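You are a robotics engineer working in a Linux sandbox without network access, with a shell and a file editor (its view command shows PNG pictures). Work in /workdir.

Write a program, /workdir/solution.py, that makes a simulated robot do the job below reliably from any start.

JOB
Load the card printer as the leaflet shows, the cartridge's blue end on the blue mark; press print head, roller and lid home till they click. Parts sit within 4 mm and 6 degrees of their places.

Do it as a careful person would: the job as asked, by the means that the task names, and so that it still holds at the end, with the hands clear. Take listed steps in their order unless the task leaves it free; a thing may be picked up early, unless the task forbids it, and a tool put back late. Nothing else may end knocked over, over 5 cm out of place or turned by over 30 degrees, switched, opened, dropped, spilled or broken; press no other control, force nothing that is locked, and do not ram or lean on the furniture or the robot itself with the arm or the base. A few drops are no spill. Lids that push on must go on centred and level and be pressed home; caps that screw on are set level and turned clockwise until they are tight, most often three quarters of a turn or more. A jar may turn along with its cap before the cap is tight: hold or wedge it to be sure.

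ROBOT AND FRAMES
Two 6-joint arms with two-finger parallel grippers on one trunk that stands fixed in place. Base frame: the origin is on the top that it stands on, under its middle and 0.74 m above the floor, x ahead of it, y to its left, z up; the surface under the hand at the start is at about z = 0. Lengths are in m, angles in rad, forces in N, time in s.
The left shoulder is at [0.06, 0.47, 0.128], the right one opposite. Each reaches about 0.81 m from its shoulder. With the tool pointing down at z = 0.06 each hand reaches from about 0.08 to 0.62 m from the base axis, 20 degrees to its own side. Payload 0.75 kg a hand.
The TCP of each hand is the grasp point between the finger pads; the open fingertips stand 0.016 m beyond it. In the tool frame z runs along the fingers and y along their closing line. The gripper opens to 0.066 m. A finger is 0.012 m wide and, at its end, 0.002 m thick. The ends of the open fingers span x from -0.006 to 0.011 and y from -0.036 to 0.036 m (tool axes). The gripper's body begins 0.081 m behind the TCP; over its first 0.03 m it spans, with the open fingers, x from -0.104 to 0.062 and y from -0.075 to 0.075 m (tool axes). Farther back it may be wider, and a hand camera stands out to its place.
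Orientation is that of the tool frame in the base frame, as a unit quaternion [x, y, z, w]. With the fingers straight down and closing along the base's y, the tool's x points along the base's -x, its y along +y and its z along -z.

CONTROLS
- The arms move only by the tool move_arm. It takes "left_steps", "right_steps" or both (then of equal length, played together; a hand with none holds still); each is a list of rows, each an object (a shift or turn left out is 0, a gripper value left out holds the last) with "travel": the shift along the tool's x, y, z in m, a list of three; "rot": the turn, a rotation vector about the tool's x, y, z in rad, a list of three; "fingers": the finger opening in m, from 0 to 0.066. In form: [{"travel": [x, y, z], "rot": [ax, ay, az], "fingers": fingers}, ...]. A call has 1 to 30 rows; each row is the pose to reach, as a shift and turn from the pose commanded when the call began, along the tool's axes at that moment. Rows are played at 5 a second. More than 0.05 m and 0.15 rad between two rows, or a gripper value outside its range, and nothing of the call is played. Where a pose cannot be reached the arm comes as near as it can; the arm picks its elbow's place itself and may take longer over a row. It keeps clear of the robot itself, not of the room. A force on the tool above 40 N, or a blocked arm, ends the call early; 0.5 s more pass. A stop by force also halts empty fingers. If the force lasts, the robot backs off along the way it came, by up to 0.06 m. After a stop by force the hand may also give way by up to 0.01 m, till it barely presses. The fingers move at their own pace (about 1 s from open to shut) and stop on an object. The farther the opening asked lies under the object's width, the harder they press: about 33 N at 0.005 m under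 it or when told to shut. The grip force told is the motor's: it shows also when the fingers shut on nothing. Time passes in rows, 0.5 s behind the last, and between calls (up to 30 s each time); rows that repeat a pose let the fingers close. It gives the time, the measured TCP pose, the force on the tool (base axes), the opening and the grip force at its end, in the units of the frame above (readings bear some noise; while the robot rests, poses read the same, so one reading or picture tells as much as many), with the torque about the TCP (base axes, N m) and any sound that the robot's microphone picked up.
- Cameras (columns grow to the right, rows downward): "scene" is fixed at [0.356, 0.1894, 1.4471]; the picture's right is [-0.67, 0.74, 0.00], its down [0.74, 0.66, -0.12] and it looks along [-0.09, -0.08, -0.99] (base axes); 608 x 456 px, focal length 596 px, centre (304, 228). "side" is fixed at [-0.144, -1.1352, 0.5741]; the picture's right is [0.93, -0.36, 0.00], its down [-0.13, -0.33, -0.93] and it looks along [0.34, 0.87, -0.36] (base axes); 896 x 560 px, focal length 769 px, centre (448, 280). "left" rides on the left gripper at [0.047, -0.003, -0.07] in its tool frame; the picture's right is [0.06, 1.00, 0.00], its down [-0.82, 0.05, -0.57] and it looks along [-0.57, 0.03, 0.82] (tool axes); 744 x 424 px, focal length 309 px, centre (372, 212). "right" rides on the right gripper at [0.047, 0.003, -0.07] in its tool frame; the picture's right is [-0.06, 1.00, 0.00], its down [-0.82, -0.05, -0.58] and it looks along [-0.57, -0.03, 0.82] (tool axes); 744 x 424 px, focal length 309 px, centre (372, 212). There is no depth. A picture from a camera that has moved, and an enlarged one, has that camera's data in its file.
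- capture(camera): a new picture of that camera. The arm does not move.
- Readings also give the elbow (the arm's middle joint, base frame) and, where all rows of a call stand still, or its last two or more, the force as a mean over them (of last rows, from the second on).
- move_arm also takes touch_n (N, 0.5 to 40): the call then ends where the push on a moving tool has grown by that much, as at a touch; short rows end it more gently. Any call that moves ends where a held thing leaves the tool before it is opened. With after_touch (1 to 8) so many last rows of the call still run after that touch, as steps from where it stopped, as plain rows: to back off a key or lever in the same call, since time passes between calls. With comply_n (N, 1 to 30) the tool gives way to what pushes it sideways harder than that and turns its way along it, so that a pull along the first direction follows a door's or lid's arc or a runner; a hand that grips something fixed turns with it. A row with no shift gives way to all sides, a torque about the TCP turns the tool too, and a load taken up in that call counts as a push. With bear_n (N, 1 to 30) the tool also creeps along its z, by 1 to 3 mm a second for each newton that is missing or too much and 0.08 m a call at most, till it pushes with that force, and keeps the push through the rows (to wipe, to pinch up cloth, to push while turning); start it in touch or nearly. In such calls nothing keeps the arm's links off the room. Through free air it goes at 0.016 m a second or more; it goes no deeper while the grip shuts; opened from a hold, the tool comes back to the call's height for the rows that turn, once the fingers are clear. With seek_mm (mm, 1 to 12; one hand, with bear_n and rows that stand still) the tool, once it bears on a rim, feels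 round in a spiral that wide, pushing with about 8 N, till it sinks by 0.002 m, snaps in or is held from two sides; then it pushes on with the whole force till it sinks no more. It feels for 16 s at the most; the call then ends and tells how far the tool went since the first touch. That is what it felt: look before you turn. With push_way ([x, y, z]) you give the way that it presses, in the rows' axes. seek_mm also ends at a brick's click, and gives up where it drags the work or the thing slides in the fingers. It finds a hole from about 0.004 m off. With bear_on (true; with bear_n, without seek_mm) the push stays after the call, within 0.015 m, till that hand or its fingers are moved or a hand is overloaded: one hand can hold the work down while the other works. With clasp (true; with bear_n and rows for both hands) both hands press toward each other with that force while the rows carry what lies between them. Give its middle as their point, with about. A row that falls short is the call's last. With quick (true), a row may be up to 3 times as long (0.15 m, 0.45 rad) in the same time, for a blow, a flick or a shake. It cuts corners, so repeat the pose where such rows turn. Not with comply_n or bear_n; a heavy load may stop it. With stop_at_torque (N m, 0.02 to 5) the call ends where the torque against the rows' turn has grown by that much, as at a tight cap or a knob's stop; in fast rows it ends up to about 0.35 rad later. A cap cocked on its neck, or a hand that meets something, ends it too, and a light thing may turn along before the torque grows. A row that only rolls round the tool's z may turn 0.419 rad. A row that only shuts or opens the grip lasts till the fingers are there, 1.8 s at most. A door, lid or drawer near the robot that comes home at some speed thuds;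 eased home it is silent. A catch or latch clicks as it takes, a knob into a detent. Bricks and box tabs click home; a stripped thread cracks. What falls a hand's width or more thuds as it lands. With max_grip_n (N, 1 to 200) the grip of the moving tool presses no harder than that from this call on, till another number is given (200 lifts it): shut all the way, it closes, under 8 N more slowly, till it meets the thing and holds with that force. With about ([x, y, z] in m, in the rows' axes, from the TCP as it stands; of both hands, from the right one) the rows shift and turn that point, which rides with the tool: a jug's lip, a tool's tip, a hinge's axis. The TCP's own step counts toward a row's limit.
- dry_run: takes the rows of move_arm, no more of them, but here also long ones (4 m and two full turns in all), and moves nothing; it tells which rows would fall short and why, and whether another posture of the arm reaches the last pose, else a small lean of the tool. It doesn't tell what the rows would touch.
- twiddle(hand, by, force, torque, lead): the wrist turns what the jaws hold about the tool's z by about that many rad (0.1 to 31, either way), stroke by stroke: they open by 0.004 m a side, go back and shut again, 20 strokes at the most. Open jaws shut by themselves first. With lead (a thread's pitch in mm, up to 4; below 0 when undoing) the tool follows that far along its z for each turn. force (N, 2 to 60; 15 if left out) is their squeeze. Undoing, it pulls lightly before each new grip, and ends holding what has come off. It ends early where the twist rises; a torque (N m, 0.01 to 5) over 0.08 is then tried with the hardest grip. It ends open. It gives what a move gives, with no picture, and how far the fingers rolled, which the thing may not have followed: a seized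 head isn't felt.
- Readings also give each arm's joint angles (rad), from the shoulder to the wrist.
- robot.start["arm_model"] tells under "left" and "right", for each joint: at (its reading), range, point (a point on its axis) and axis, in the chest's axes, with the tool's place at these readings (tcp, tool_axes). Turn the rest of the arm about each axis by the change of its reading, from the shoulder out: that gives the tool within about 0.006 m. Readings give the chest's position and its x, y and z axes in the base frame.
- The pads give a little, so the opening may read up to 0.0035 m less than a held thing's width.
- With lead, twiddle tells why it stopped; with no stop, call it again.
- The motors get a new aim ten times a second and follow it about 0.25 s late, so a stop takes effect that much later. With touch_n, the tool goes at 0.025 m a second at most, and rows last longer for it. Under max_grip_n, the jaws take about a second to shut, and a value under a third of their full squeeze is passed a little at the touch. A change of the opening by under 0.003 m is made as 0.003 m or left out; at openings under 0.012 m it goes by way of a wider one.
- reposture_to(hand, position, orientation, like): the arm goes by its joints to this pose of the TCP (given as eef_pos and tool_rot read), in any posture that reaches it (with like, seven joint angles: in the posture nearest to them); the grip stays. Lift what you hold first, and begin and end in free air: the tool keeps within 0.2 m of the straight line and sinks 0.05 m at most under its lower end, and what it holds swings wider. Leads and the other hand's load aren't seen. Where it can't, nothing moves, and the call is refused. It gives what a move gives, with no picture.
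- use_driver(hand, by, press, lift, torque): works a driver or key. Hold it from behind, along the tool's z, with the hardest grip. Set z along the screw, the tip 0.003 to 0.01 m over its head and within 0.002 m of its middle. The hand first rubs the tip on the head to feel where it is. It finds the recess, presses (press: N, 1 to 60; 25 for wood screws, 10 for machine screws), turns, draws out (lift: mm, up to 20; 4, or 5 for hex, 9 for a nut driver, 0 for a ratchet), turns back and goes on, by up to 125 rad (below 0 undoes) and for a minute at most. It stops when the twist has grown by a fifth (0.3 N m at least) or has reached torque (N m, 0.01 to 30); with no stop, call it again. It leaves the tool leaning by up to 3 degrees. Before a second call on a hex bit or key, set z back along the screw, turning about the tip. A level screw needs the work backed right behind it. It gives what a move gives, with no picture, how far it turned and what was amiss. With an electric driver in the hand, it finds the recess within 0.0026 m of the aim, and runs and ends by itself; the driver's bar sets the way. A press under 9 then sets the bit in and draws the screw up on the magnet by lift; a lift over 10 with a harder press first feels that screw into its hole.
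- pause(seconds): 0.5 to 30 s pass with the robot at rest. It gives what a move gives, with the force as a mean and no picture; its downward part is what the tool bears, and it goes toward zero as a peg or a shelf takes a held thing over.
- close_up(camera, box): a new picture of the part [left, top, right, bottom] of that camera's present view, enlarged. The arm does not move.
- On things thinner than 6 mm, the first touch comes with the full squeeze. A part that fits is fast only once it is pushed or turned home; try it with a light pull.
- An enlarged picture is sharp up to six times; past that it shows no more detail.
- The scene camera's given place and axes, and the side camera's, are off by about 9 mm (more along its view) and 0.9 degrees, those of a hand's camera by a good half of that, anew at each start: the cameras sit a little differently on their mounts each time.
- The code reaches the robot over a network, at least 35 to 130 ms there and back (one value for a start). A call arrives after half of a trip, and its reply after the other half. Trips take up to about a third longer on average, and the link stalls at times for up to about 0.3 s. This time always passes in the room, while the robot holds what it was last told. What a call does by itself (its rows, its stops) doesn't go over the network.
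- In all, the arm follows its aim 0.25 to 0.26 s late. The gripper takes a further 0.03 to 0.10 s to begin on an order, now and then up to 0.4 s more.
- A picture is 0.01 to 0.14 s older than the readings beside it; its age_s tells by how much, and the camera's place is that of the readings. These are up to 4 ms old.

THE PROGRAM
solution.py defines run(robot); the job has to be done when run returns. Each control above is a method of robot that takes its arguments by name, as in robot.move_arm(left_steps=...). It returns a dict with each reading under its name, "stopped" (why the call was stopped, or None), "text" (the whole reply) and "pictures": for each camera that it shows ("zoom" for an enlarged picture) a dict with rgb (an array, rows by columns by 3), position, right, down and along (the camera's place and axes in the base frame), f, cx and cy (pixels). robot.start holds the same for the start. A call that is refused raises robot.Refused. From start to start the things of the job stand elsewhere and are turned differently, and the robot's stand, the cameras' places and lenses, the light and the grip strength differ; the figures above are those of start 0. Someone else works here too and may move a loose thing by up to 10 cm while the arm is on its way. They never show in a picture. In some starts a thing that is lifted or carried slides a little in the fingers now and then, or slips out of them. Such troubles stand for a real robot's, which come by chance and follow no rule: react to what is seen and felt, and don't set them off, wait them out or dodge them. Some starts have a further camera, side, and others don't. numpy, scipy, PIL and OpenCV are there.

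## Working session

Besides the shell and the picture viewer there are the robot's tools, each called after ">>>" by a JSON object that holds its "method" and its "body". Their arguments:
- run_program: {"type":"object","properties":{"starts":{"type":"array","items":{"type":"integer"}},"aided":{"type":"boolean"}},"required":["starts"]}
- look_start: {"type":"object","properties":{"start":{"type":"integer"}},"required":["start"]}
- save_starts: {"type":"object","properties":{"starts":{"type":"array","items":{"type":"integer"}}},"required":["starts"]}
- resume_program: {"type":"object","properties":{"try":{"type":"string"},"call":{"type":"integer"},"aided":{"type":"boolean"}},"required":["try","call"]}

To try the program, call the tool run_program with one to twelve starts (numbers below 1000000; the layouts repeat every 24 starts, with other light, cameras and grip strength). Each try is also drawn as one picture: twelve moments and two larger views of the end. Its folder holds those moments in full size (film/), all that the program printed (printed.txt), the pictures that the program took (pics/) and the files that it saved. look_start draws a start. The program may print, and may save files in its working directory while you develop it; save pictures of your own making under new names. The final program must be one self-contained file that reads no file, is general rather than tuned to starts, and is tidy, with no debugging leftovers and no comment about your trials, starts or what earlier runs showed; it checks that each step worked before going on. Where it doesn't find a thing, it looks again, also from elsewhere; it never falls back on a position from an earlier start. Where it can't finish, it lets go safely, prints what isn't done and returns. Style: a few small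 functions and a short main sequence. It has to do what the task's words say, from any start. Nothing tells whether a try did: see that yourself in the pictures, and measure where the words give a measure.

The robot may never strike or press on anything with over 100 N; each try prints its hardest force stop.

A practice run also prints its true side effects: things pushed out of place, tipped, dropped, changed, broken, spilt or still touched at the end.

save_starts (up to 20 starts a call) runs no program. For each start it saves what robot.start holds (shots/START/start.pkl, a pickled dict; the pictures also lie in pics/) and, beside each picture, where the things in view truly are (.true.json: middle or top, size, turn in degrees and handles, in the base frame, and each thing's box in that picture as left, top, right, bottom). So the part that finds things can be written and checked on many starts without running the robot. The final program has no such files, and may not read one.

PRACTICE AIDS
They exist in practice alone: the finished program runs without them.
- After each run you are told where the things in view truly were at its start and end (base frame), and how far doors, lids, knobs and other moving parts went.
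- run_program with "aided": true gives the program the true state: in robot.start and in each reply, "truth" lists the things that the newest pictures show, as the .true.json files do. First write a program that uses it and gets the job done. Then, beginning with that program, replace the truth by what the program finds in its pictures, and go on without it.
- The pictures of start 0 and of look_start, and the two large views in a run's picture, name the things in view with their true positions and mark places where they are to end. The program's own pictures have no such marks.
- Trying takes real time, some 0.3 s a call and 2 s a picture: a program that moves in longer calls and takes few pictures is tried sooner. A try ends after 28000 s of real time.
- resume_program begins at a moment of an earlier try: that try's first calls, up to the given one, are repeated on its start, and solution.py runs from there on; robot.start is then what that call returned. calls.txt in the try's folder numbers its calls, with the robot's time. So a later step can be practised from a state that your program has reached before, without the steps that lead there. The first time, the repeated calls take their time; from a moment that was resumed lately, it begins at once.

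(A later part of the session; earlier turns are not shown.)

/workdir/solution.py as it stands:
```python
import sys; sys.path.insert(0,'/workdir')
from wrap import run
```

>>> {"method": "run_program", "body": {"starts": [111,426734,26226,139487,647358,980958,97], "aided": true}}

```text
start 111: the program ran to its end; ended at 1429 s after 563 calls; force stops 1, the hardest at 41 N; side effects: none; picture: runs/058_start111/film.png
truly, at the start (base frame, m): ribbon cartridge middle [0.236, 0.31, 0.031], turned 54.0 degrees; card hopper middle [0.065, -0.251, 0.028], turned 121.0 degrees; blank card pack middle [0.206, 0.053, 0.015], turned -142.0 degrees; card weight middle [0.469, 0.193, 0.017], turned 104.0 degrees; print head middle [0.489, -0.053, 0.012], turned -154.0 degrees; cleaning roller middle [0.293, 0.177, 0.01], turned -111.0 degrees; printer lid middle [0.537, -0.42, 0.028], turned 0.0 degrees; card printer middle [0.355, -0.065, 0.053], turned -90.0 degrees; card printer leaflet middle [0.631, -0.064, 0.133], turned -91.0 degrees
truly, at the end (base frame, m): ribbon cartridge middle [0.355, 0.02, 0.091], turned -90.0 degrees; card hopper middle [0.355, -0.176, 0.088], turned -90.0 degrees; blank card pack middle [0.354, -0.176, 0.079], turned 90.0 degrees; card weight middle [0.355, -0.177, 0.111], turned 90.0 degrees; print head middle [0.355, 0.02, 0.075], turned -90.0 degrees; cleaning roller middle [0.355, -0.068, 0.082], turned 90.0 degrees; printer lid middle [0.355, 0.0, 0.126], turned 90.0 degrees

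start 426734: the program ran to its end; ended at 1424 s after 555 calls; force stops 1, the hardest at 43 N; side effects: none; picture: runs/058_start426734/film.png
truly, at the start (base frame, m): ribbon cartridge middle [0.362, 0.231, 0.031], turned -17.0 degrees; card hopper middle [0.193, -0.12, 0.028], turned -27.0 degrees; blank card pack middle [0.093, 0.312, 0.015], turned -180.0 degrees; card weight middle [0.351, 0.358, 0.017], turned -139.0 degrees; print head middle [0.509, 0.302, 0.012], turned -128.0 degrees; cleaning roller middle [0.15, 0.14, 0.01], turned -166.0 degrees; printer lid middle [0.593, -0.418, 0.028], turned 116.0 degrees; card printer middle [0.355, -0.065, 0.053], turned -90.0 degrees; card printer leaflet middle [0.619, -0.027, 0.133], turned -93.0 degrees
truly, at the end (base frame, m): ribbon cartridge middle [0.355, 0.02, 0.091], turned -90.0 degrees; card hopper middle [0.355, -0.176, 0.088], turned 90.0 degrees; blank card pack middle [0.356, -0.175, 0.079], turned -90.0 degrees; card weight middle [0.355, -0.175, 0.111], turned 89.0 degrees; print head middle [0.355, 0.02, 0.075], turned 90.0 degrees; cleaning roller middle [0.355, -0.068, 0.082], turned 90.0 degrees; printer lid middle [0.355, 0.0, 0.126], turned -90.0 degrees

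start 26226: the program ran to its end; ended at 1100 s after 435 calls; force stops 0; side effects: none; picture: runs/058_start26226/film.png
truly, at the start (base frame, m): ribbon cartridge middle [0.411, 0.221, 0.031], turned -4.0 degrees; card hopper middle [0.168, -0.195, 0.028], turned -10.0 degrees; blank card pack middle [0.265, 0.414, 0.015], turned 35.0 degrees; card weight middle [0.246, 0.231, 0.017], turned -5.0 degrees; print head middle [0.176, -0.074, 0.012], turned 83.0 degrees; cleaning roller middle [0.498, 0.326, 0.01], turned -17.0 degrees; printer lid middle [0.488, -0.414, 0.028], turned 81.0 degrees; card printer middle [0.355, -0.065, 0.053], turned -90.0 degrees; card printer leaflet middle [0.601, -0.037, 0.133], turned -89.0 degrees
truly, at the end (base frame, m): ribbon cartridge middle [0.354, 0.02, 0.091], turned -90.0 degrees; card hopper middle [0.356, -0.175, 0.088], turned 90.0 degrees; blank card pack middle [0.356, -0.175, 0.079], turned 90.0 degrees; card weight middle [0.356, -0.176, 0.111], turned 90.0 degrees; print head middle [0.355, 0.02, 0.075], turned 90.0 degrees; cleaning roller middle [0.355, -0.068, 0.082], turned -90.0 degrees; printer lid middle [0.355, 0.0, 0.126], turned -90.0 degrees

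start 139487: the program ran to its end; ended at 1311 s after 482 calls; force stops 0; side effects: none; picture: runs/058_start139487/film.png
truly, at the start (base frame, m): ribbon cartridge middle [0.014, 0.208, 0.031], turned -103.0 degrees; card hopper middle [0.104, -0.293, 0.028], turned 171.0 degrees; blank card pack middle [0.356, 0.189, 0.015], turned -6.0 degrees; card weight middle [0.208, 0.301, 0.017], turned 83.0 degrees; print head middle [0.379, -0.051, 0.012], turned 126.0 degrees; cleaning roller middle [0.233, 0.204, 0.01], turned 118.0 degrees; printer lid middle [0.474, -0.43, 0.028], turned 9.0 degrees; card printer middle [0.255, -0.065, 0.053], turned -90.0 degrees; card printer leaflet middle [0.534, -0.06, 0.133], turned -90.0 degrees
truly, at the end (base frame, m): ribbon cartridge middle [0.255, 0.021, 0.091], turned -90.0 degrees; card hopper middle [0.255, -0.175, 0.088], turned 90.0 degrees; blank card pack middle [0.256, -0.174, 0.079], turned 90.0 degrees; card weight middle [0.256, -0.176, 0.111], turned 90.0 degrees; print head middle [0.255, 0.02, 0.075], turned 90.0 degrees; cleaning roller middle [0.255, -0.068, 0.082], turned 90.0 degrees; printer lid middle [0.255, 0.0, 0.126], turned 90.0 degrees

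start 647358: the program ran to its end; ended at 1129 s after 492 calls; force stops 1, the hardest at 42 N; side effects: none; picture: runs/058_start647358/film.png
truly, at the start (base frame, m): ribbon cartridge middle [0.406, 0.221, 0.031], turned -82.0 degrees; card hopper middle [0.16, -0.06, 0.028], turned -50.0 degrees; blank card pack middle [0.335, 0.377, 0.015], turned -159.0 degrees; card weight middle [0.267, 0.206, 0.017], turned -17.0 degrees; print head middle [0.137, 0.201, 0.012], turned -127.0 degrees; cleaning roller middle [0.177, 0.107, 0.01], turned -179.0 degrees; printer lid middle [0.33, -0.398, 0.028], turned -120.0 degrees; card printer middle [0.355, -0.065, 0.053], turned -90.0 degrees; card printer leaflet middle [0.569, -0.119, 0.133], turned -91.0 degrees
truly, at the end (base frame, m): ribbon cartridge middle [0.355, 0.019, 0.091], turned -90.0 degrees; card hopper middle [0.356, -0.176, 0.088], turned 90.0 degrees; blank card pack middle [0.356, -0.175, 0.079], turned 90.0 degrees; card weight middle [0.357, -0.176, 0.111], turned -90.0 degrees; print head middle [0.355, 0.02, 0.075], turned 90.0 degrees; cleaning roller middle [0.355, -0.068, 0.082], turned -90.0 degrees; printer lid middle [0.355, 0.0, 0.126], turned 90.0 degrees

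start 980958: the program ran to its end; ended at 1318 s after 485 calls; force stops 1, the hardest at 40 N; side effects: none; picture: runs/058_start980958/film.png
truly, at the start (base frame, m): ribbon cartridge middle [0.406, 0.221, 0.031], turned -82.0 degrees; card hopper middle [0.16, -0.06, 0.028], turned -50.0 degrees; blank card pack middle [0.335, 0.377, 0.015], turned -159.0 degrees; card weight middle [0.267, 0.206, 0.017], turned -17.0 degrees; print head middle [0.137, 0.201, 0.012], turned -127.0 degrees; cleaning roller middle [0.177, 0.107, 0.01], turned -179.0 degrees; printer lid middle [0.33, -0.398, 0.028], turned -120.0 degrees; card printer middle [0.355, -0.065, 0.053], turned -90.0 degrees; card printer leaflet middle [0.569, -0.119, 0.133], turned -91.0 degrees
truly, at the end (base frame, m): ribbon cartridge middle [0.355, 0.02, 0.091], turned -90.0 degrees; card hopper middle [0.355, -0.176, 0.088], turned -90.0 degrees; blank card pack middle [0.354, -0.176, 0.079], turned -90.0 degrees; card weight middle [0.355, -0.176, 0.111], turned 90.0 degrees; print head middle [0.355, 0.02, 0.075], turned 90.0 degrees; cleaning roller middle [0.355, -0.068, 0.082], turned 90.0 degrees; printer lid middle [0.355, 0.0, 0.126], turned 90.0 degrees

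start 97: the program ran to its end; ended at 1124 s after 420 calls; force stops 0; side effects: none; picture: runs/058_start97/film.png
truly, at the start (base frame, m): ribbon cartridge middle [0.411, 0.225, 0.031], turned -83.0 degrees; card hopper middle [0.188, -0.2, 0.028], turned 140.0 degrees; blank card pack middle [0.167, 0.267, 0.015], turned 108.0 degrees; card weight middle [0.323, 0.387, 0.017], turned 88.0 degrees; print head middle [0.171, 0.147, 0.012], turned 83.0 degrees; cleaning roller middle [0.184, -0.05, 0.01], turned -40.0 degrees; printer lid middle [0.487, -0.389, 0.028], turned 79.0 degrees; card printer middle [0.355, -0.065, 0.053], turned -90.0 degrees; card printer leaflet middle [0.605, -0.037, 0.133], turned -87.0 degrees
truly, at the end (base frame, m): ribbon cartridge middle [0.355, 0.02, 0.091], turned -90.0 degrees; card hopper middle [0.356, -0.175, 0.088], turned -90.0 degrees; blank card pack middle [0.356, -0.175, 0.079], turned -90.0 degrees; card weight middle [0.357, -0.176, 0.111], turned 90.0 degrees; print head middle [0.355, 0.02, 0.075], turned 90.0 degrees; cleaning roller middle [0.355, -0.068, 0.082], turned -90.0 degrees; printer lid middle [0.355, 0.0, 0.126], turned -90.0 degrees
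```

```bash
cd /workdir && cp cand_d.py solution.py; for d in runs/058*; do echo "== $d"; grep -E "INJECT|TROUBLE|SEATED|PLAN|RECOVER|HOPELESS|press ->|Traceback|grip 46 -> [23]" $d/trace.txt | cut -c1-150; done
```

```text
== runs/058_start111
[31] PLAN head right 14 SKEW lean 23>20 (0.51 -0.05) > (0.29 -0.38) tilt 90 t=55.5
[54] PLAN head right 28  lean 37>54 (0.30 -0.38) > (0.31 -0.36) tilt 16 t=114.0
[84] PLAN head right 28  lean 20>20 (0.31 -0.36) > seat t=209.0
[100] INJECT rim
[130] TROUBLE in press : the head does not click, and may have swung in the fingers
[130] RECOVER
[144] INJECT wedge
[152]   grip 46 -> 29.7 0.1N
[159] PLAN head right 28  lean 20>20 (0.21 -0.10) > seat t=388.0
[188]   press -> True off (0.0 0.6 -1.2 0.2 -0.3 0.3)
[188] INJECT wedge
[196]   grip 46 -> 29.5 0.1N
[203] SEATED head t=469.3
[203] PLAN roller left 28  lean 10>10 (0.30 0.19) > (0.45 0.38) tilt 90 t=469.3
[227] PLAN roller left 28  lean 50>40 (0.45 0.38) > (0.13 0.10) tilt 0 t=534.8
[253] PLAN roller right 28  lean 10>10 (0.13 0.10) > seat t=594.5
[274] INJECT rim
[290] TROUBLE in follow : the right arm was stopped: stopped in row 2 (right hand): the force on the tool passed its limit at 41 N (the readings are f
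[290] TROUBLE in press : the roller does not click, and may have swung in the fingers
[290] RECOVER
[307] PLAN roller right 28  lean 0>0 (0.22 -0.10) > seat t=696.0
[334]   press -> True off (0.3 1.0 -1.4 0.2 -0.2 0.2)
[334] INJECT unseen roller
[346] PLAN roller right 28  lean 10>10 (0.36 -0.07) > seat t=792.0
[350] SEATED roller t=826.9
[350] PLAN cartridge left 34  lean 10>10 (0.24 0.31) > seat t=826.9
[389] SEATED cartridge t=946.3
[389] PLAN lid right 12  lean 20>20 (0.54 -0.42) > seat t=946.3
[418]   press -> True off (0.7 2.4 -0.8 0.4 -0.6 0.1)
[418] INJECT unseen lid
[428] PLAN lid right 12  lean 20>20 (0.36 -0.00) > seat t=1047.6
[435] SEATED lid t=1094.8
[435] PLAN hopper right 3  lean 0>0 (0.06 -0.25) > seat t=1094.8
[466] SEATED hopper t=1195.5
[466] PLAN pack right 54  lean 0>0 (0.21 0.05) > seat t=1195.5
[498] SEATED pack t=1275.2
[498] PLAN weight left 12  lean 0>0 (0.47 0.19) > (0.17 0.02) tilt 0 t=1275.2
[523] PLAN weight right 12  lean 0>0 (0.17 0.02) > seat t=1333.1
[561] SEATED weight t=1421.7
== runs/058_start139487
[32] PLAN head right 14  lean 10>10 (0.38 -0.06) > (0.27 -0.48) tilt 90 t=56.2
[37] TROUBLE in pick_up : the head has gone
[37] RECOVER
[49] PLAN head right 60  lean 3>20 (0.39 -0.11) > (0.27 -0.48) tilt 90 t=174.2
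[70] PLAN head right 28  lean 40>50 (0.27 -0.48) > (0.25 -0.34) tilt 0 t=266.9
[93] PLAN head right 12  lean 10>10 (0.25 -0.34) > seat t=312.4
[106] TROUBLE in pick_up : the fingers do not close squarely on the head
[106] RECOVER
[116] PLAN head right 28  lean 2>10 (0.24 -0.33) > seat t=378.9
[141]   press -> True off (0.2 1.1 -2.5 0.3 -0.1 0.3)
[141] INJECT wedge
[146] INJECT unseen head
[149]   grip 46 -> 29.8 0.1N
[163] NO PLAN head
[165] PLAN head left 12  lean 2>0 (0.25 0.02) > seat t=574.7
[169] SEATED head t=607.9
[169] PLAN roller left 28  lean 10>10 (0.24 0.18) > (0.39 0.34) tilt 90 t=607.9
[191] PLAN roller left 28  lean 50>40 (0.39 0.34) > (0.45 0.38) tilt 0 t=671.3
[215] PLAN roller left 28  lean 20>20 (0.45 0.38) > seat t=712.9
[244]   press -> True off (-0.1 -0.1 -1.5 0.0 0.1 -0.3)
[248] SEATED roller t=775.5
[248] PLAN cartridge left 12  lean 0>0 (0.01 0.21) > seat t=775.5
[278] SEATED cartridge t=836.8
[278] PLAN lid right 12  lean 10>10 (0.47 -0.43) > seat t=836.8
[312]   press -> True off (0.4 1.0 -0.8 0.6 -0.2 0.3)
[316] SEATED lid t=912.2
[316] PLAN hopper right 3  lean 10>10 (0.10 -0.29) > seat t=912.2
[365] SEATED hopper t=997.1
[365] PLAN pack left 54  lean 30>30 (0.35 0.19) > (0.07 -0.16) tilt 0 t=997.1
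[389] PLAN pack right 54  lean 0>0 (0.07 -0.16) > seat t=1058.5
[420] SEATED pack t=1130.4
[420] PLAN weight left 12  lean 30>30 (0.20 0.30) > (0.07 -0.18) tilt 0 t=1130.4
[445] PLAN weight right 12  lean 0>0 (0.07 -0.18) > seat t=1217.8
[480] SEATED weight t=1303.7
== runs/058_start26226
[30] PLAN head right 28  lean 30>60 (0.17 -0.09) > (0.07 0.20) tilt 0 t=57.5
[53] PLAN head left 28  lean 10>10 (0.07 0.20) > seat t=133.9
[84]   press -> True off (-0.9 -0.1 -2.4 -0.1 0.2 -0.2)
[84] INJECT wedge
[92]   grip 46 -> 32.0 0.0N
[99] SEATED head t=239.7
[99] PLAN roller left 28  lean 10>10 (0.48 0.33) > (0.53 0.38) tilt 90 t=239.7
[122] PLAN roller left 28  lean 50>40 (0.53 0.38) > (0.17 0.08) tilt 0 t=293.6
[146] PLAN roller right 28  lean 10>10 (0.17 0.08) > seat t=354.9
[172]   press -> True off (-0.2 -0.7 -2.2 -0.1 0.1 -0.1)
[176] SEATED roller t=416.8
[176] PLAN cartridge left 34  lean 10>10 (0.41 0.22) > seat t=416.8
[215] SEATED cartridge t=518.5
[215] PLAN lid right 12  lean 20>20 (0.48 -0.42) > seat t=518.5
[245]   press -> True off (-0.4 0.3 -0.5 0.1 0.1 0.2)
[249] SEATED lid t=600.6
[249] PLAN hopper right 3  lean 0>0 (0.16 -0.20) > seat t=600.6
[287] SEATED hopper t=691.7
[287] PLAN pack left 54  lean 10>10 (0.26 0.41) > (0.17 0.00) tilt 0 t=691.7
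[309] PLAN pack right 54  lean 0>0 (0.17 -0.00) > seat t=743.6
[342] SEATED pack t=835.4
[342] PLAN weight left 12  lean 0>0 (0.24 0.23) > (0.17 0.02) tilt 0 t=835.4
[368] PLAN weight right 36  lean 0>0 (0.17 0.02) > seat t=890.5
[384] TROUBLE in follow : the right arm was stopped: stopped in row 6 (right hand): the held thing left the tool; the commanded pose is now the measur
[384] RECOVER
[396] PLAN weight right 12  lean 0>0 (0.17 0.02) > seat t=974.8
[433] SEATED weight t=1091.5
== runs/058_start426734
[31] PLAN head left 28  lean 27>10 (0.52 0.32) > (0.53 0.42) tilt 90 t=59.3
[53] PLAN head left 28  lean 40>50 (0.53 0.42) > (0.53 0.42) tilt 0 t=101.7
[78] PLAN head left 28  lean 10>10 (0.53 0.42) > seat t=151.8
[99] INJECT rim
[140] TROUBLE in follow : the left arm was stopped: stopped in row 4 (left hand): the force on the tool passed its limit at 43 N (the readings are fro
[140] TROUBLE in press : the head does not click, and may have swung in the fingers
[140] RECOVER
[154] INJECT wedge
[162]   grip 46 -> 30.0 0.1N
[169] PLAN head left 28  lean 10>10 (0.22 0.02) > seat t=329.3
[195]   press -> True off (0.2 0.8 -2.7 -0.1 0.4 -0.2)
[195] INJECT wedge
[200] INJECT unseen head
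[203]   grip 46 -> 29.8 0.1N
[218] PLAN head left 28  lean 14>20 (0.36 0.03) > seat t=456.2
[226] PLAN head left 28  lean 14>10 (0.36 0.02) > seat t=505.3
[230] SEATED head t=538.6
[230] PLAN roller left 28  lean 30>60 (0.17 0.15) > (0.17 0.16) tilt 0 t=538.6
[255] PLAN roller left 28  lean 30>30 (0.17 0.16) > seat t=619.6
[291]   press -> True off (-0.2 0.1 -1.8 -0.3 0.3 0.4)
[295] SEATED roller t=720.3
[295] PLAN cartridge left 34  lean 20>20 (0.36 0.24) > seat t=720.3
[334] SEATED cartridge t=803.9
[334] PLAN lid right 12  lean 20>20 (0.59 -0.41) > seat t=803.9
[366]   press -> True off (-0.3 -0.1 -1.2 -0.0 0.2 0.1)
[366] INJECT unseen lid
[377] PLAN lid right 12  lean 20>20 (0.36 0.01) > seat t=925.6
[382] SEATED lid t=963.9
[382] PLAN hopper right 3  lean 0>0 (0.19 -0.11) > seat t=963.9
[416] SEATED hopper t=1071.9
[416] PLAN pack left 54 SKEW lean 40>40 (0.09 0.32) > (0.09 -0.20) tilt 0 t=1071.9
[428] TROUBLE in pick_up : the fingers do not close squarely on the pack
[428] RECOVER
[436] PLAN pack left 54  lean 10>10 (0.13 0.26) > (0.17 0.04) tilt 0 t=1128.6
[459] PLAN pack right 54  lean 0>0 (0.17 0.04) > seat t=1189.1
[492] SEATED pack t=1277.3
[492] PLAN weight left 12  lean 0>0 (0.35 0.37) > (0.17 0.02) tilt 0 t=1277.3
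[517] PLAN weight right 12  lean 0>0 (0.17 0.02) > seat t=1329.7
[553] SEATED weight t=1416.3
== runs/058_start647358
[31] PLAN head left 28  lean 30>44 (0.14 0.21) > (0.53 0.42) tilt 16 t=55.3
[57] PLAN head left 28  lean 10>10 (0.53 0.42) > seat t=150.1
[87]   press -> True off (-0.1 -1.2 0.4 0.0 -0.2 0.0)
[87] INJECT wedge
[95]   grip 46 -> 32.1 0.1N
[102] SEATED head t=277.6
[102] PLAN roller left 28  lean 30>60 (0.20 0.11) > (0.53 0.42) tilt 0 t=277.6
[128] PLAN roller left 28  lean 30>30 (0.53 0.43) > seat t=363.1
[148] INJECT rim
[197] TROUBLE in follow : the left arm was stopped: stopped in row 2 (left hand): the force on the tool passed its limit at 42 N (the readings are fro
[197] TROUBLE in press : the roller does not click, and may have swung in the fingers
[197] RECOVER
[215] PLAN roller left 28  lean 30>60 (0.19 0.10) > (0.11 0.08) tilt 0 t=531.8
[238] PLAN roller right 28  lean 10>10 (0.11 0.08) > seat t=581.2
[267]   press -> True off (0.3 0.7 -1.0 0.1 -0.0 0.1)
[271] SEATED roller t=649.0
[271] PLAN cartridge left 34  lean 10>10 (0.41 0.22) > seat t=649.0
[303] SEATED cartridge t=711.6
[303] PLAN lid right 12  lean 20>20 (0.33 -0.40) > seat t=711.6
[336]   press -> True off (0.5 0.3 -0.4 0.5 -0.3 -0.1)
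[340] SEATED lid t=788.8
[340] PLAN hopper right 3  lean 0>0 (0.16 -0.06) > seat t=788.8
[373] SEATED hopper t=870.3
[373] PLAN pack left 54  lean 0>0 (0.34 0.38) > (0.17 0.00) tilt 0 t=870.3
[397] PLAN pack right 54  lean 0>0 (0.17 -0.00) > seat t=922.5
[430] SEATED pack t=998.1
[430] PLAN weight left 12  lean 0>0 (0.27 0.21) > (0.17 0.02) tilt 0 t=998.1
[455] PLAN weight right 36  lean 0>0 (0.17 0.02) > seat t=1048.2
[490] SEATED weight t=1121.5
== runs/058_start97
[32] PLAN head left 28  lean 30>60 (0.16 0.13) > (0.47 0.42) tilt 0 t=57.8
[55] PLAN head left 12  lean 10>10 (0.47 0.42) > seat t=127.1
[83]   press -> True off (-0.5 -0.1 -2.9 -0.1 -0.1 0.1)
[87] SEATED head t=203.5
[87] PLAN roller right 28  lean 10>10 (0.16 -0.04) > (0.29 -0.44) tilt 90 t=203.5
[115] PLAN roller right 28  lean 30>60 (0.29 -0.44) > (0.29 -0.36) tilt 0 t=300.9
[138] PLAN roller right 28  lean 10>10 (0.29 -0.36) > seat t=347.0
[163]   press -> True off (0.5 -0.4 -0.9 0.5 -0.1 -0.0)
[163] INJECT unseen roller
[175] PLAN roller right 28  lean 10>10 (0.35 -0.07) > seat t=433.5
[183] SEATED roller t=482.6
[183] PLAN cartridge left 34  lean 10>10 (0.40 0.23) > seat t=482.6
[215] SEATED cartridge t=573.3
[215] PLAN lid right 12  lean 20>20 (0.48 -0.39) > seat t=573.3
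[249]   press -> True off (-0.2 -0.4 -0.6 -0.1 0.1 0.4)
[249] INJECT unseen lid
[259] PLAN lid left 12  lean 20>20 (0.35 0.00) > seat t=688.7
[264] SEATED lid t=729.0
[264] PLAN hopper right 3  lean 0>0 (0.18 -0.20) > seat t=729.0
[304] SEATED hopper t=853.9
[304] PLAN pack left 54  lean 10>10 (0.16 0.27) > (0.17 0.02) tilt 0 t=853.9
[325] PLAN pack right 54  lean 0>0 (0.17 0.02) > seat t=902.2
[359] SEATED pack t=994.0
[359] PLAN weight left 12  lean 0>0 (0.32 0.39) > (0.17 0.02) tilt 0 t=994.0
[383] PLAN weight right 36  lean 0>0 (0.17 0.02) > seat t=1043.1
[418] SEATED weight t=1116.8
== runs/058_start980958
[31] PLAN head left 28  lean 30>44 (0.14 0.21) > (0.53 0.42) tilt 16 t=57.0
[56] PLAN head left 28  lean 10>10 (0.53 0.42) > seat t=145.9
[75] INJECT rim
[93] TROUBLE in follow : the left arm was stopped: stopped in row 3 (left hand): the force on the tool passed its limit at 40 N (the readings are from
[93] TROUBLE in press : the head does not click, and may have swung in the fingers
[93] RECOVER
[108] INJECT wedge
[116]   grip 46 -> 30.0 0.1N
[123] PLAN head left 28  lean 10>10 (0.24 -0.00) > seat t=323.8
[149]   press -> True off (-0.5 0.0 -1.8 -0.3 -0.1 -0.2)
[149] INJECT wedge
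[157]   grip 46 -> 31.1 0.1N
[164] SEATED head t=402.5
[168] PLAN roller left 28  lean 30>60 (0.20 0.11) > (0.53 0.42) tilt 0 t=411.4
[193] PLAN roller left 28  lean 30>30 (0.53 0.43) > seat t=500.5
[236]   press -> True off (0.3 0.1 -1.3 0.1 -0.2 0.1)
[236] INJECT unseen roller
[249] PLAN roller right 28  lean 5>0 (0.35 -0.07) > seat t=649.6
[256] SEATED roller t=696.8
[256] PLAN cartridge left 34  lean 10>10 (0.40 0.22) > seat t=696.8
[291] SEATED cartridge t=795.8
[291] PLAN lid right 12  lean 20>20 (0.33 -0.40) > seat t=795.8
[322]   press -> True off (0.6 0.0 -0.1 0.3 0.0 -0.2)
[326] SEATED lid t=872.4
[331] PLAN hopper right 3  lean 0>0 (0.09 -0.13) > seat t=893.0
[364] SEATED hopper t=1021.3
[364] PLAN pack left 54  lean 0>0 (0.33 0.38) > (0.17 0.02) tilt 0 t=1021.3
[386] PLAN pack right 54  lean 0>0 (0.17 0.02) > seat t=1070.6
[421] SEATED pack t=1164.3
[421] PLAN weight left 36  lean 0>0 (0.26 0.21) > (0.17 -0.02) tilt 0 t=1164.3
[444] PLAN weight right 12  lean 0>0 (0.17 -0.02) > seat t=1213.9
[483] SEATED weight t=1310.0
```

```bash
cd /workdir && cp core.py cand_e.py && cp core.py solution.py && echo '{"cap":5000}' > inject.json && python3 - <<'E'
import random,glob
used={int(d.split('start')[-1]) for d in glob.glob('runs/*start*')}
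rest=[l for l in range(24) if l not in (15,8,20,22,5,14,11)]; random.shuffle(rest)
st=[random.randrange(100,41000)*24+l for l in rest]; assert not used&set(st)
with open('batches.txt','a') as f:
    for b in (st[:6],st[6:12],st[12:]): print(b,[s%24 for s in b]); print(b,[s%24 for s in b],file=f)
E
```

```text
[563838, 501741, 818513, 569617, 163738, 519859] [6, 21, 17, 1, 10, 19]
[983274, 879816, 666136, 624391, 912551, 765866] [18, 0, 16, 7, 23, 2]
[801973, 56955, 416865, 803500, 357252] [13, 3, 9, 4, 12]
```

>>> {"method": "run_program", "body": {"starts": [763239,906128,215900,609694,289949,244838,491267]}}

```text
start 763239: the program ran to its end; ended at 1561 s after 495 calls; force stops 0; side effects: none; picture: runs/059_start763239/film.png
truly, at the start (base frame, m): ribbon cartridge middle [0.236, 0.31, 0.031], turned 54.0 degrees; card hopper middle [0.065, -0.251, 0.028], turned 121.0 degrees; blank card pack middle [0.206, 0.053, 0.015], turned -142.0 degrees; card weight middle [0.469, 0.193, 0.017], turned 104.0 degrees; print head middle [0.489, -0.053, 0.012], turned -154.0 degrees; cleaning roller middle [0.293, 0.177, 0.01], turned -111.0 degrees; printer lid middle [0.537, -0.42, 0.028], turned 0.0 degrees; card printer middle [0.355, -0.065, 0.053], turned -90.0 degrees; card printer leaflet middle [0.631, -0.064, 0.133], turned -91.0 degrees
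truly, at the end (base frame, m): ribbon cartridge middle [0.356, 0.02, 0.091], turned -90.0 degrees; card hopper middle [0.355, -0.176, 0.088], turned -90.0 degrees; blank card pack middle [0.354, -0.176, 0.079], turned -90.0 degrees; card weight middle [0.356, -0.178, 0.111], turned -90.0 degrees; cleaning roller middle [0.355, -0.068, 0.082], turned -90.0 degrees; printer lid middle [0.355, 0.0, 0.126], turned 90.0 degrees

start 906128: the program ran to its end; ended at 1181 s after 461 calls; force stops 0; side effects: none; picture: runs/059_start906128/film.png
truly, at the start (base frame, m): ribbon cartridge middle [0.384, 0.211, 0.031], turned -18.0 degrees; card hopper middle [0.169, -0.117, 0.028], turned 91.0 degrees; blank card pack middle [0.195, 0.195, 0.015], turned -59.0 degrees; card weight middle [0.4, 0.332, 0.017], turned 16.0 degrees; print head middle [0.486, -0.078, 0.012], turned -20.0 degrees; cleaning roller middle [0.153, 0.047, 0.01], turned 16.0 degrees; printer lid middle [0.398, -0.387, 0.028], turned 169.0 degrees; card printer middle [0.355, -0.065, 0.053], turned -90.0 degrees; card printer leaflet middle [0.625, -0.045, 0.133], turned -90.0 degrees
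truly, at the end (base frame, m): ribbon cartridge middle [0.355, 0.02, 0.091], turned -90.0 degrees; card hopper middle [0.355, -0.175, 0.088], turned 90.0 degrees; blank card pack middle [0.354, -0.175, 0.079], turned 90.0 degrees; card weight middle [0.353, -0.174, 0.111], turned 91.0 degrees; print head middle [0.355, 0.02, 0.075], turned -90.0 degrees; cleaning roller middle [0.355, -0.068, 0.082], turned -90.0 degrees; printer lid middle [0.355, 0.0, 0.126], turned 90.0 degrees

start 215900: the program ran to its end; ended at 1101 s after 462 calls; force stops 0; side effects: none; picture: runs/059_start215900/film.png
truly, at the start (base frame, m): ribbon cartridge middle [0.583, 0.387, 0.031], turned -163.0 degrees; card hopper middle [0.189, 0.06, 0.028], turned 122.0 degrees; blank card pack middle [0.355, 0.48, 0.015], turned 40.0 degrees; card weight middle [0.158, 0.234, 0.017], turned 47.0 degrees; print head middle [0.489, 0.121, 0.012], turned 24.0 degrees; cleaning roller middle [0.414, 0.305, 0.01], turned -68.0 degrees; printer lid middle [0.371, -0.312, 0.028], turned -116.0 degrees; card printer middle [0.355, 0.035, 0.053], turned -90.0 degrees; card printer leaflet middle [0.634, 0.04, 0.133], turned -90.0 degrees
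truly, at the end (base frame, m): ribbon cartridge middle [0.355, 0.12, 0.091], turned -90.0 degrees; card hopper middle [0.356, -0.076, 0.088], turned 90.0 degrees; blank card pack middle [0.356, -0.076, 0.079], turned 90.0 degrees; card weight middle [0.355, -0.077, 0.111], turned 90.0 degrees; print head middle [0.355, 0.12, 0.075], turned -90.0 degrees; cleaning roller middle [0.355, 0.032, 0.082], turned 90.0 degrees; printer lid middle [0.355, 0.1, 0.126], turned 90.0 degrees

start 609694: the program ran to its end; ended at 940 s after 407 calls; force stops 0; side effects: none; picture: runs/059_start609694/film.png
truly, at the start (base frame, m): ribbon cartridge middle [0.402, 0.19, 0.031], turned -27.0 degrees; card hopper middle [0.289, -0.442, 0.028], turned -10.0 degrees; blank card pack middle [0.147, 0.246, 0.015], turned 28.0 degrees; card weight middle [0.547, 0.276, 0.017], turned -70.0 degrees; print head middle [0.16, 0.099, 0.012], turned 77.0 degrees; cleaning roller middle [0.294, 0.308, 0.01], turned 156.0 degrees; printer lid middle [0.506, -0.421, 0.028], turned -137.0 degrees; card printer middle [0.355, -0.065, 0.053], turned -90.0 degrees; card printer leaflet middle [0.629, -0.046, 0.133], turned -89.0 degrees
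truly, at the end (base frame, m): card hopper middle [0.355, -0.176, 0.088], turned -90.0 degrees; blank card pack middle [0.355, -0.177, 0.079], turned -90.0 degrees; card weight middle [0.355, -0.177, 0.111], turned -91.0 degrees; print head middle [0.355, 0.02, 0.075], turned 90.0 degrees; cleaning roller middle [0.355, -0.068, 0.082], turned -90.0 degrees; printer lid middle [0.355, 0.0, 0.126], turned -90.0 degrees

start 289949: the program ran to its end; ended at 1052 s after 436 calls; force stops 0; side effects: none; picture: runs/059_start289949/film.png
truly, at the start (base frame, m): ribbon cartridge middle [0.299, 0.196, 0.031], turned -81.0 degrees; card hopper middle [0.174, -0.165, 0.028], turned -134.0 degrees; blank card pack middle [0.256, 0.334, 0.015], turned 153.0 degrees; card weight middle [0.398, 0.274, 0.017], turned 81.0 degrees; print head middle [0.163, -0.02, 0.012], turned -155.0 degrees; cleaning roller middle [0.179, 0.131, 0.01], turned -60.0 degrees; printer lid middle [0.274, -0.395, 0.028], turned 42.0 degrees; card printer middle [0.355, -0.065, 0.053], turned -90.0 degrees; card printer leaflet middle [0.564, 0.069, 0.133], turned -94.0 degrees
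truly, at the end (base frame, m): ribbon cartridge middle [0.354, 0.021, 0.091], turned -90.0 degrees; card hopper middle [0.355, -0.176, 0.088], turned -90.0 degrees; blank card pack middle [0.355, -0.177, 0.079], turned -90.0 degrees; card weight middle [0.356, -0.177, 0.111], turned 90.0 degrees; print head middle [0.355, 0.02, 0.075], turned 91.0 degrees; cleaning roller middle [0.355, -0.068, 0.082], turned 90.0 degrees; printer lid middle [0.355, 0.0, 0.126], turned -90.0 degrees

start 244838: the program ran to its end; ended at 1320 s after 464 calls; force stops 0; side effects: none; picture: runs/059_start244838/film.png
truly, at the start (base frame, m): ribbon cartridge middle [0.362, 0.231, 0.031], turned -17.0 degrees; card hopper middle [0.193, -0.12, 0.028], turned -27.0 degrees; blank card pack middle [0.093, 0.312, 0.015], turned -180.0 degrees; card weight middle [0.351, 0.358, 0.017], turned -139.0 degrees; print head middle [0.509, 0.302, 0.012], turned -128.0 degrees; cleaning roller middle [0.15, 0.14, 0.01], turned -166.0 degrees; printer lid middle [0.593, -0.418, 0.028], turned 116.0 degrees; card printer middle [0.355, -0.065, 0.053], turned -90.0 degrees; card printer leaflet middle [0.619, -0.026, 0.133], turned -93.0 degrees
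truly, at the end (base frame, m): ribbon cartridge middle [0.354, 0.021, 0.091], turned -90.0 degrees; card hopper middle [0.355, -0.175, 0.088], turned 90.0 degrees; blank card pack middle [0.356, -0.175, 0.079], turned -91.0 degrees; card weight middle [0.353, -0.176, 0.111], turned -90.0 degrees; print head middle [0.355, 0.02, 0.075], turned -90.0 degrees; cleaning roller middle [0.355, -0.068, 0.082], turned 90.0 degrees; printer lid middle [0.355, 0.0, 0.126], turned -90.0 degrees

start 491267: the program ran to its end; ended at 935 s after 401 calls; force stops 0; side effects: none; picture: runs/059_start491267/film.png
truly, at the start (base frame, m): ribbon cartridge middle [0.446, 0.216, 0.031], turned 89.0 degrees; card hopper middle [0.224, -0.337, 0.028], turned -95.0 degrees; blank card pack middle [0.374, 0.412, 0.015], turned -174.0 degrees; card weight middle [0.29, 0.269, 0.017], turned 3.0 degrees; print head middle [0.603, 0.336, 0.012], turned 178.0 degrees; cleaning roller middle [0.216, 0.156, 0.01], turned -16.0 degrees; printer lid middle [0.542, -0.419, 0.028], turned -11.0 degrees; card printer middle [0.355, -0.065, 0.053], turned -90.0 degrees; card printer leaflet middle [0.621, -0.068, 0.133], turned -89.0 degrees
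truly, at the end (base frame, m): ribbon cartridge middle [0.355, 0.02, 0.091], turned -90.0 degrees; card hopper middle [0.355, -0.176, 0.088], turned 90.0 degrees; blank card pack middle [0.356, -0.175, 0.079], turned -90.0 degrees; card weight middle [0.357, -0.175, 0.111], turned -90.0 degrees; print head middle [0.355, 0.02, 0.075], turned 90.0 degrees; cleaning roller middle [0.355, -0.068, 0.082], turned -90.0 degrees; printer lid middle [0.355, 0.0, 0.126], turned 90.0 degrees
```

>>> {"method": "run_program", "body": {"starts": [563838,501741,818513,569617,163738,519859,357252]}}

```text
start 563838: the program ran to its end; ended at 104 s after 42 calls; force stops 0; side effects: none; picture: runs/060_start563838/film.png
truly, at the start (base frame, m): ribbon cartridge middle [0.406, 0.221, 0.031], turned -82.0 degrees; card hopper middle [0.16, -0.06, 0.028], turned -50.0 degrees; blank card pack middle [0.335, 0.377, 0.015], turned -159.0 degrees; card weight middle [0.267, 0.206, 0.017], turned -17.0 degrees; print head middle [0.137, 0.201, 0.012], turned -127.0 degrees; cleaning roller middle [0.177, 0.107, 0.01], turned -179.0 degrees; printer lid middle [0.33, -0.398, 0.028], turned -120.0 degrees; card printer middle [0.355, -0.065, 0.053], turned -90.0 degrees; card printer leaflet middle [0.569, -0.119, 0.133], turned -91.0 degrees
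truly, at the end (base frame, m): ribbon cartridge middle [0.406, 0.221, 0.031], turned -82.0 degrees; card hopper middle [0.16, -0.06, 0.028], turned -50.0 degrees; blank card pack middle [0.335, 0.377, 0.015], turned -159.0 degrees; card weight middle [0.267, 0.206, 0.017], turned -17.0 degrees; print head middle [0.147, 0.269, 0.01], turned -100.0 degrees; cleaning roller middle [0.177, 0.107, 0.01], turned -179.0 degrees; printer lid middle [0.33, -0.398, 0.028], turned -120.0 degrees
Not loaded: head, roller, cartridge, lid, hopper, pack, weight (no hand can move the head).

start 501741: the program ran to its end; ended at 864 s after 386 calls; force stops 0; side effects: none; picture: runs/060_start501741/film.png
truly, at the start (base frame, m): ribbon cartridge middle [0.347, 0.213, 0.031], turned 149.0 degrees; card hopper middle [0.182, -0.342, 0.028], turned 156.0 degrees; blank card pack middle [0.223, 0.348, 0.015], turned -46.0 degrees; card weight middle [0.437, 0.334, 0.017], turned 1.0 degrees; print head middle [0.116, 0.178, 0.012], turned 107.0 degrees; cleaning roller middle [0.024, 0.249, 0.01], turned -23.0 degrees; printer lid middle [0.36, -0.392, 0.028], turned -93.0 degrees; card printer middle [0.255, -0.065, 0.053], turned -90.0 degrees; card printer leaflet middle [0.534, -0.06, 0.133], turned -90.0 degrees
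truly, at the end (base frame, m): ribbon cartridge middle [0.254, 0.021, 0.091], turned -90.0 degrees; card hopper middle [0.255, -0.175, 0.088], turned 90.0 degrees; blank card pack middle [0.255, -0.174, 0.079], turned -90.0 degrees; card weight middle [0.255, -0.177, 0.111], turned 90.0 degrees; print head middle [0.255, 0.02, 0.075], turned 90.0 degrees; cleaning roller middle [0.255, -0.068, 0.082], turned 90.0 degrees; printer lid middle [0.255, 0.0, 0.126], turned -90.0 degrees

start 818513: the program ran to its end; ended at 1095 s after 450 calls; force stops 0; side effects: none; picture: runs/060_start818513/film.png
truly, at the start (base frame, m): ribbon cartridge middle [0.09, 0.196, 0.031], turned -61.0 degrees; card hopper middle [0.296, -0.251, 0.028], turned -18.0 degrees; blank card pack middle [0.411, 0.528, 0.015], turned 45.0 degrees; card weight middle [0.582, 0.37, 0.017], turned 170.0 degrees; print head middle [0.132, 0.044, 0.012], turned -28.0 degrees; cleaning roller middle [0.493, 0.095, 0.01], turned -172.0 degrees; printer lid middle [0.564, -0.304, 0.028], turned -36.0 degrees; card printer middle [0.355, 0.035, 0.053], turned -90.0 degrees; card printer leaflet middle [0.634, 0.04, 0.133], turned -90.0 degrees
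truly, at the end (base frame, m): ribbon cartridge middle [0.356, 0.121, 0.091], turned -90.0 degrees; card hopper middle [0.356, -0.075, 0.088], turned -90.0 degrees; blank card pack middle [0.356, -0.075, 0.079], turned -90.0 degrees; card weight middle [0.357, -0.077, 0.111], turned 90.0 degrees; print head middle [0.355, 0.12, 0.075], turned -90.0 degrees; cleaning roller middle [0.355, 0.032, 0.082], turned -90.0 degrees; printer lid middle [0.355, 0.1, 0.126], turned -90.0 degrees
truly, parts that move: socket switch turns from -7 (shut) to 7 (open) degrees: -7 at the start, -7 to -7 on the way, -7 at the end; second socket switch turns from -7 (shut) to 7 (open) degrees: 7 at the start, 7 to 7 on the way, 7 at the end

start 569617: the program ran to its end; ended at 841 s after 383 calls; force stops 0; side effects: none; picture: runs/060_start569617/film.png
truly, at the start (base frame, m): ribbon cartridge middle [0.411, 0.225, 0.031], turned -83.0 degrees; card hopper middle [0.188, -0.2, 0.028], turned 140.0 degrees; blank card pack middle [0.167, 0.267, 0.015], turned 108.0 degrees; card weight middle [0.323, 0.387, 0.017], turned 88.0 degrees; print head middle [0.171, 0.147, 0.012], turned 83.0 degrees; cleaning roller middle [0.184, -0.05, 0.01], turned -40.0 degrees; printer lid middle [0.487, -0.389, 0.028], turned 79.0 degrees; card printer middle [0.355, -0.065, 0.053], turned -90.0 degrees; card printer leaflet middle [0.605, -0.037, 0.133], turned -87.0 degrees
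truly, at the end (base frame, m): ribbon cartridge middle [0.355, 0.02, 0.091], turned -90.0 degrees; card hopper middle [0.355, -0.176, 0.088], turned -90.0 degrees; blank card pack middle [0.355, -0.177, 0.079], turned 90.0 degrees; card weight middle [0.353, -0.177, 0.111], turned 90.0 degrees; print head middle [0.355, 0.02, 0.075], turned 90.0 degrees; cleaning roller middle [0.355, -0.068, 0.082], turned -90.0 degrees; printer lid middle [0.355, 0.0, 0.126], turned -90.0 degrees

start 163738: the program ran to its end; ended at 933 s after 422 calls; force stops 0; side effects: none; picture: runs/060_start163738/film.png
truly, at the start (base frame, m): ribbon cartridge middle [0.169, 0.242, 0.031], turned 6.0 degrees; card hopper middle [0.179, -0.085, 0.028], turned 5.0 degrees; blank card pack middle [0.218, 0.473, 0.015], turned 116.0 degrees; card weight middle [0.391, 0.292, 0.017], turned 180.0 degrees; print head middle [0.532, 0.316, 0.012], turned 167.0 degrees; cleaning roller middle [0.311, 0.388, 0.01], turned -93.0 degrees; printer lid middle [0.459, -0.331, 0.028], turned 166.0 degrees; card printer middle [0.355, 0.035, 0.053], turned -90.0 degrees
truly, at the end (base frame, m): ribbon cartridge middle [0.355, 0.121, 0.091], turned -90.0 degrees; card hopper middle [0.355, -0.076, 0.088], turned 90.0 degrees; blank card pack middle [0.355, -0.076, 0.079], turned 90.0 degrees; card weight middle [0.356, -0.077, 0.111], turned -91.0 degrees; print head middle [0.355, 0.12, 0.075], turned -90.0 degrees; cleaning roller middle [0.355, 0.032, 0.082], turned 90.0 degrees; printer lid middle [0.355, 0.1, 0.126], turned 90.0 degrees

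start 519859: the program ran to its end; ended at 1054 s after 460 calls; force stops 0; side effects: none; picture: runs/060_start519859/film.png
truly, at the start (base frame, m): ribbon cartridge middle [0.406, 0.335, 0.031], turned 56.0 degrees; card hopper middle [0.151, -0.106, 0.028], turned 150.0 degrees; blank card pack middle [0.264, 0.466, 0.015], turned 101.0 degrees; card weight middle [0.13, 0.044, 0.017], turned 68.0 degrees; print head middle [0.483, 0.189, 0.012], turned 43.0 degrees; cleaning roller middle [0.127, 0.309, 0.01], turned 127.0 degrees; printer lid middle [0.363, -0.332, 0.028], turned -166.0 degrees; card printer middle [0.355, 0.035, 0.053], turned -90.0 degrees; card printer leaflet middle [0.634, 0.04, 0.133], turned -90.0 degrees
truly, at the end (base frame, m): ribbon cartridge middle [0.354, 0.121, 0.091], turned -90.0 degrees; card hopper middle [0.355, -0.075, 0.088], turned -90.0 degrees; blank card pack middle [0.355, -0.074, 0.079], turned 90.0 degrees; card weight middle [0.356, -0.075, 0.111], turned -90.0 degrees; print head middle [0.355, 0.12, 0.075], turned -89.0 degrees; cleaning roller middle [0.355, 0.032, 0.082], turned -89.0 degrees; printer lid middle [0.355, 0.1, 0.126], turned 90.0 degrees

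start 357252: the program ran to its end; ended at 1006 s after 436 calls; force stops 0; side effects: none; picture: runs/060_start357252/film.png
truly, at the start (base frame, m): ribbon cartridge middle [0.329, 0.295, 0.031], turned 166.0 degrees; card hopper middle [0.178, -0.229, 0.028], turned 36.0 degrees; blank card pack middle [0.152, 0.044, 0.015], turned 149.0 degrees; card weight middle [0.568, 0.328, 0.017], turned -153.0 degrees; print head middle [0.47, 0.191, 0.012], turned -10.0 degrees; cleaning roller middle [0.244, 0.496, 0.01], turned 148.0 degrees; printer lid middle [0.362, -0.442, 0.028], turned -31.0 degrees; card printer middle [0.355, -0.015, 0.053], turned -90.0 degrees; card printer leaflet middle [0.613, -0.037, 0.133], turned -87.0 degrees
truly, at the end (base frame, m): ribbon cartridge middle [0.355, 0.07, 0.091], turned -90.0 degrees; card hopper middle [0.356, -0.125, 0.088], turned -90.0 degrees; blank card pack middle [0.356, -0.125, 0.079], turned 89.0 degrees; card weight middle [0.357, -0.125, 0.111], turned -90.0 degrees; print head middle [0.355, 0.07, 0.075], turned 90.0 degrees; cleaning roller middle [0.355, -0.018, 0.082], turned 90.0 degrees; printer lid middle [0.355, 0.05, 0.126], turned -90.0 degrees
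```

View /workdir/runs/060_start563838/film.png

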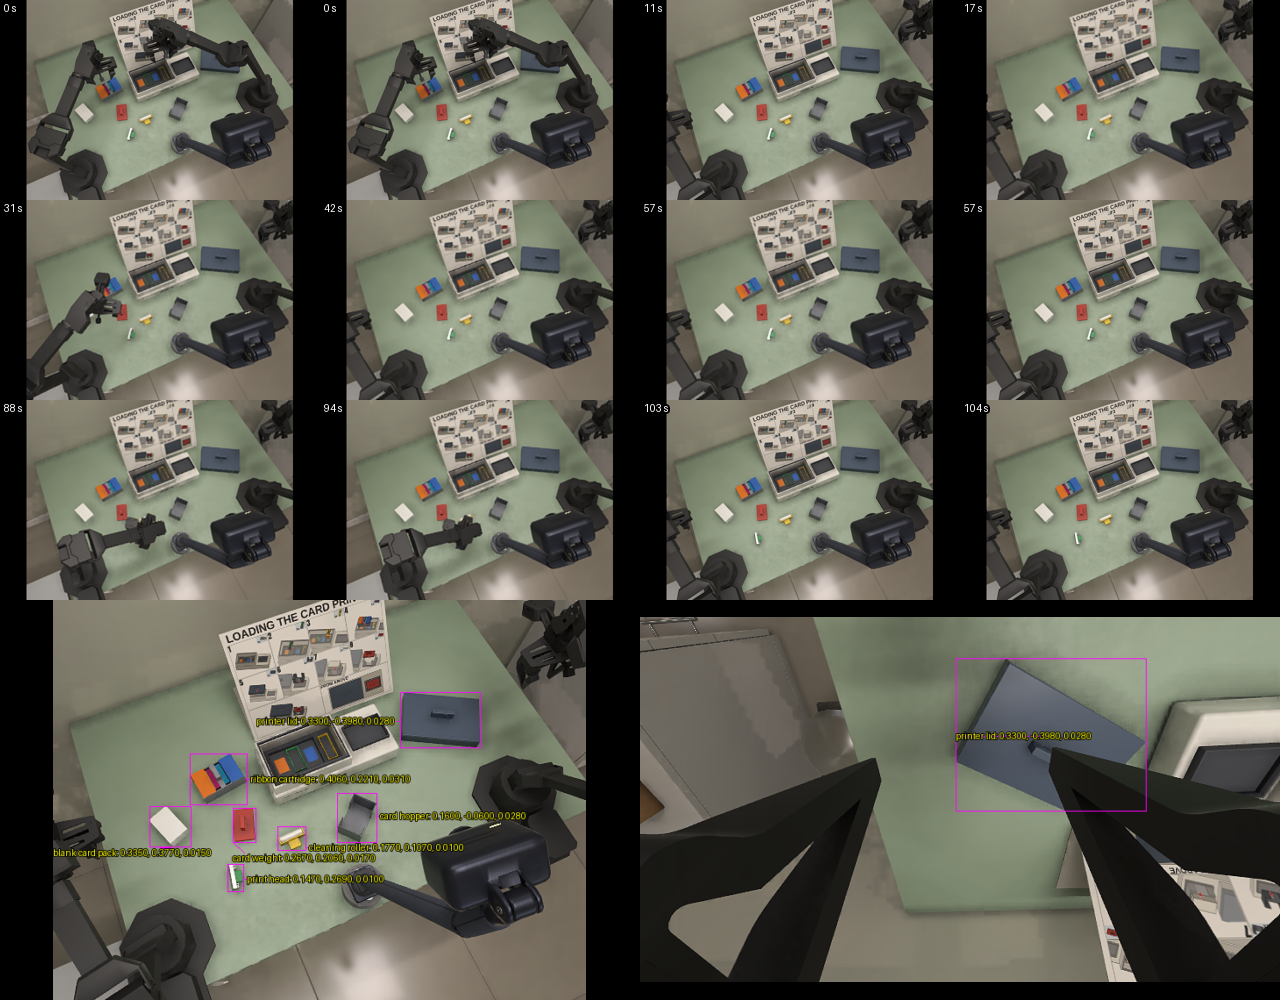

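>>> {"method": "save_starts", "body": {"starts": [563838]}}

```text
shots/563838: start.pkl, pics/000_scene.true.json, pics/000_right.true.json, pics/000_left.true.json, pics/000_side.true.json
```

```bash
cd /workdir; ls runs/060_start563838/pics/*.png | xargs -n1 basename | tr '\n' ' '; timeout 550 python3 rp4.py runs/060_start563838 128 2>&1 | tail -30 | cut -c1-230
```

```text
000_left.png 000_right.png 000_scene.png 000_side.png 001_scene.png 002_left.png 003_right.png 007_scene.png 008_zoom.png 009_zoom.png 011_zoom.png 012_zoom.png 013_zoom.png 014_zoom.png 015_zoom.png 016_zoom.png 017_zoom.png 019_zoom.png 020_zoom.png 021_zoom.png 022_zoom.png 023_zoom.png 026_left.png 028_left.png 032_right.png 035_right.png 038_scene.png 039_scene.png 042_left.png 045_left.png 051_scene.png 052_zoom.png [26]  look2 left pri49/2 rol70/1 car67/1 hop64/0 pac76/1 wei79/1 
[28]  look3 left pri58/1 rol67/1 car68/1 lid71/4 hop51/0 
[32]  look4 right pri53/6 hea69/1 rol72/3 lid66/24 hop64/7 
[35]  look5 right pri55/6 car67/1 hop62/1 pac71/0 wei80/1 
[38]  look6 scene pri56/0 hea65/1 rol62/0 car73/0 lid69/0 hop62/0 pac79/0 wei79/1 lea67/1 
[39] STATE
[39] PLAN head left 28  lean 30>44 (0.14 0.21) > (0.53 0.42) tilt 16 t=0
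[39]   grip 66 -> 66.0 0N
[42]  look7 left hea68/0 rol78/3 pac70/3 wei62/3 
[42] PICK_UP
[42]   grip 46 -> 46.0 0N
[45]  look8 left hea!15/3 rol78/3 pac59/2 wei59/1 
[45] TROUBLE in pick_up : the head has gone
[45] STATE
[45] RECOVER
[45]   touch push 0.0 lag (0.0 0.0 0.0 0.0 0.0 0.0) F (0 0 0)
[45]   grip 46 -> 46.0 0N
[45] STATE
[52]  look9 scene pri56/0 rol61/0 car73/0 lid69/0 hop62/0 pac79/0 wei79/1 lea67/1 ?hea71d0 hea71/1 
[52] DRAW_NEAR
[52] DRAW_NEAR
[52] NO PLAN head
[52] DRAW_NEAR
[52] NO PLAN head
[52] DRAW_NEAR
[52] NO PLAN head
[52] DRAW_NEAR
[52] HOPELESS no hand can move the head
HOPELESS no hand can move the head
Not loaded: head, roller, cartridge, lid, hopper, pack, weight (no hand can move the head).
```

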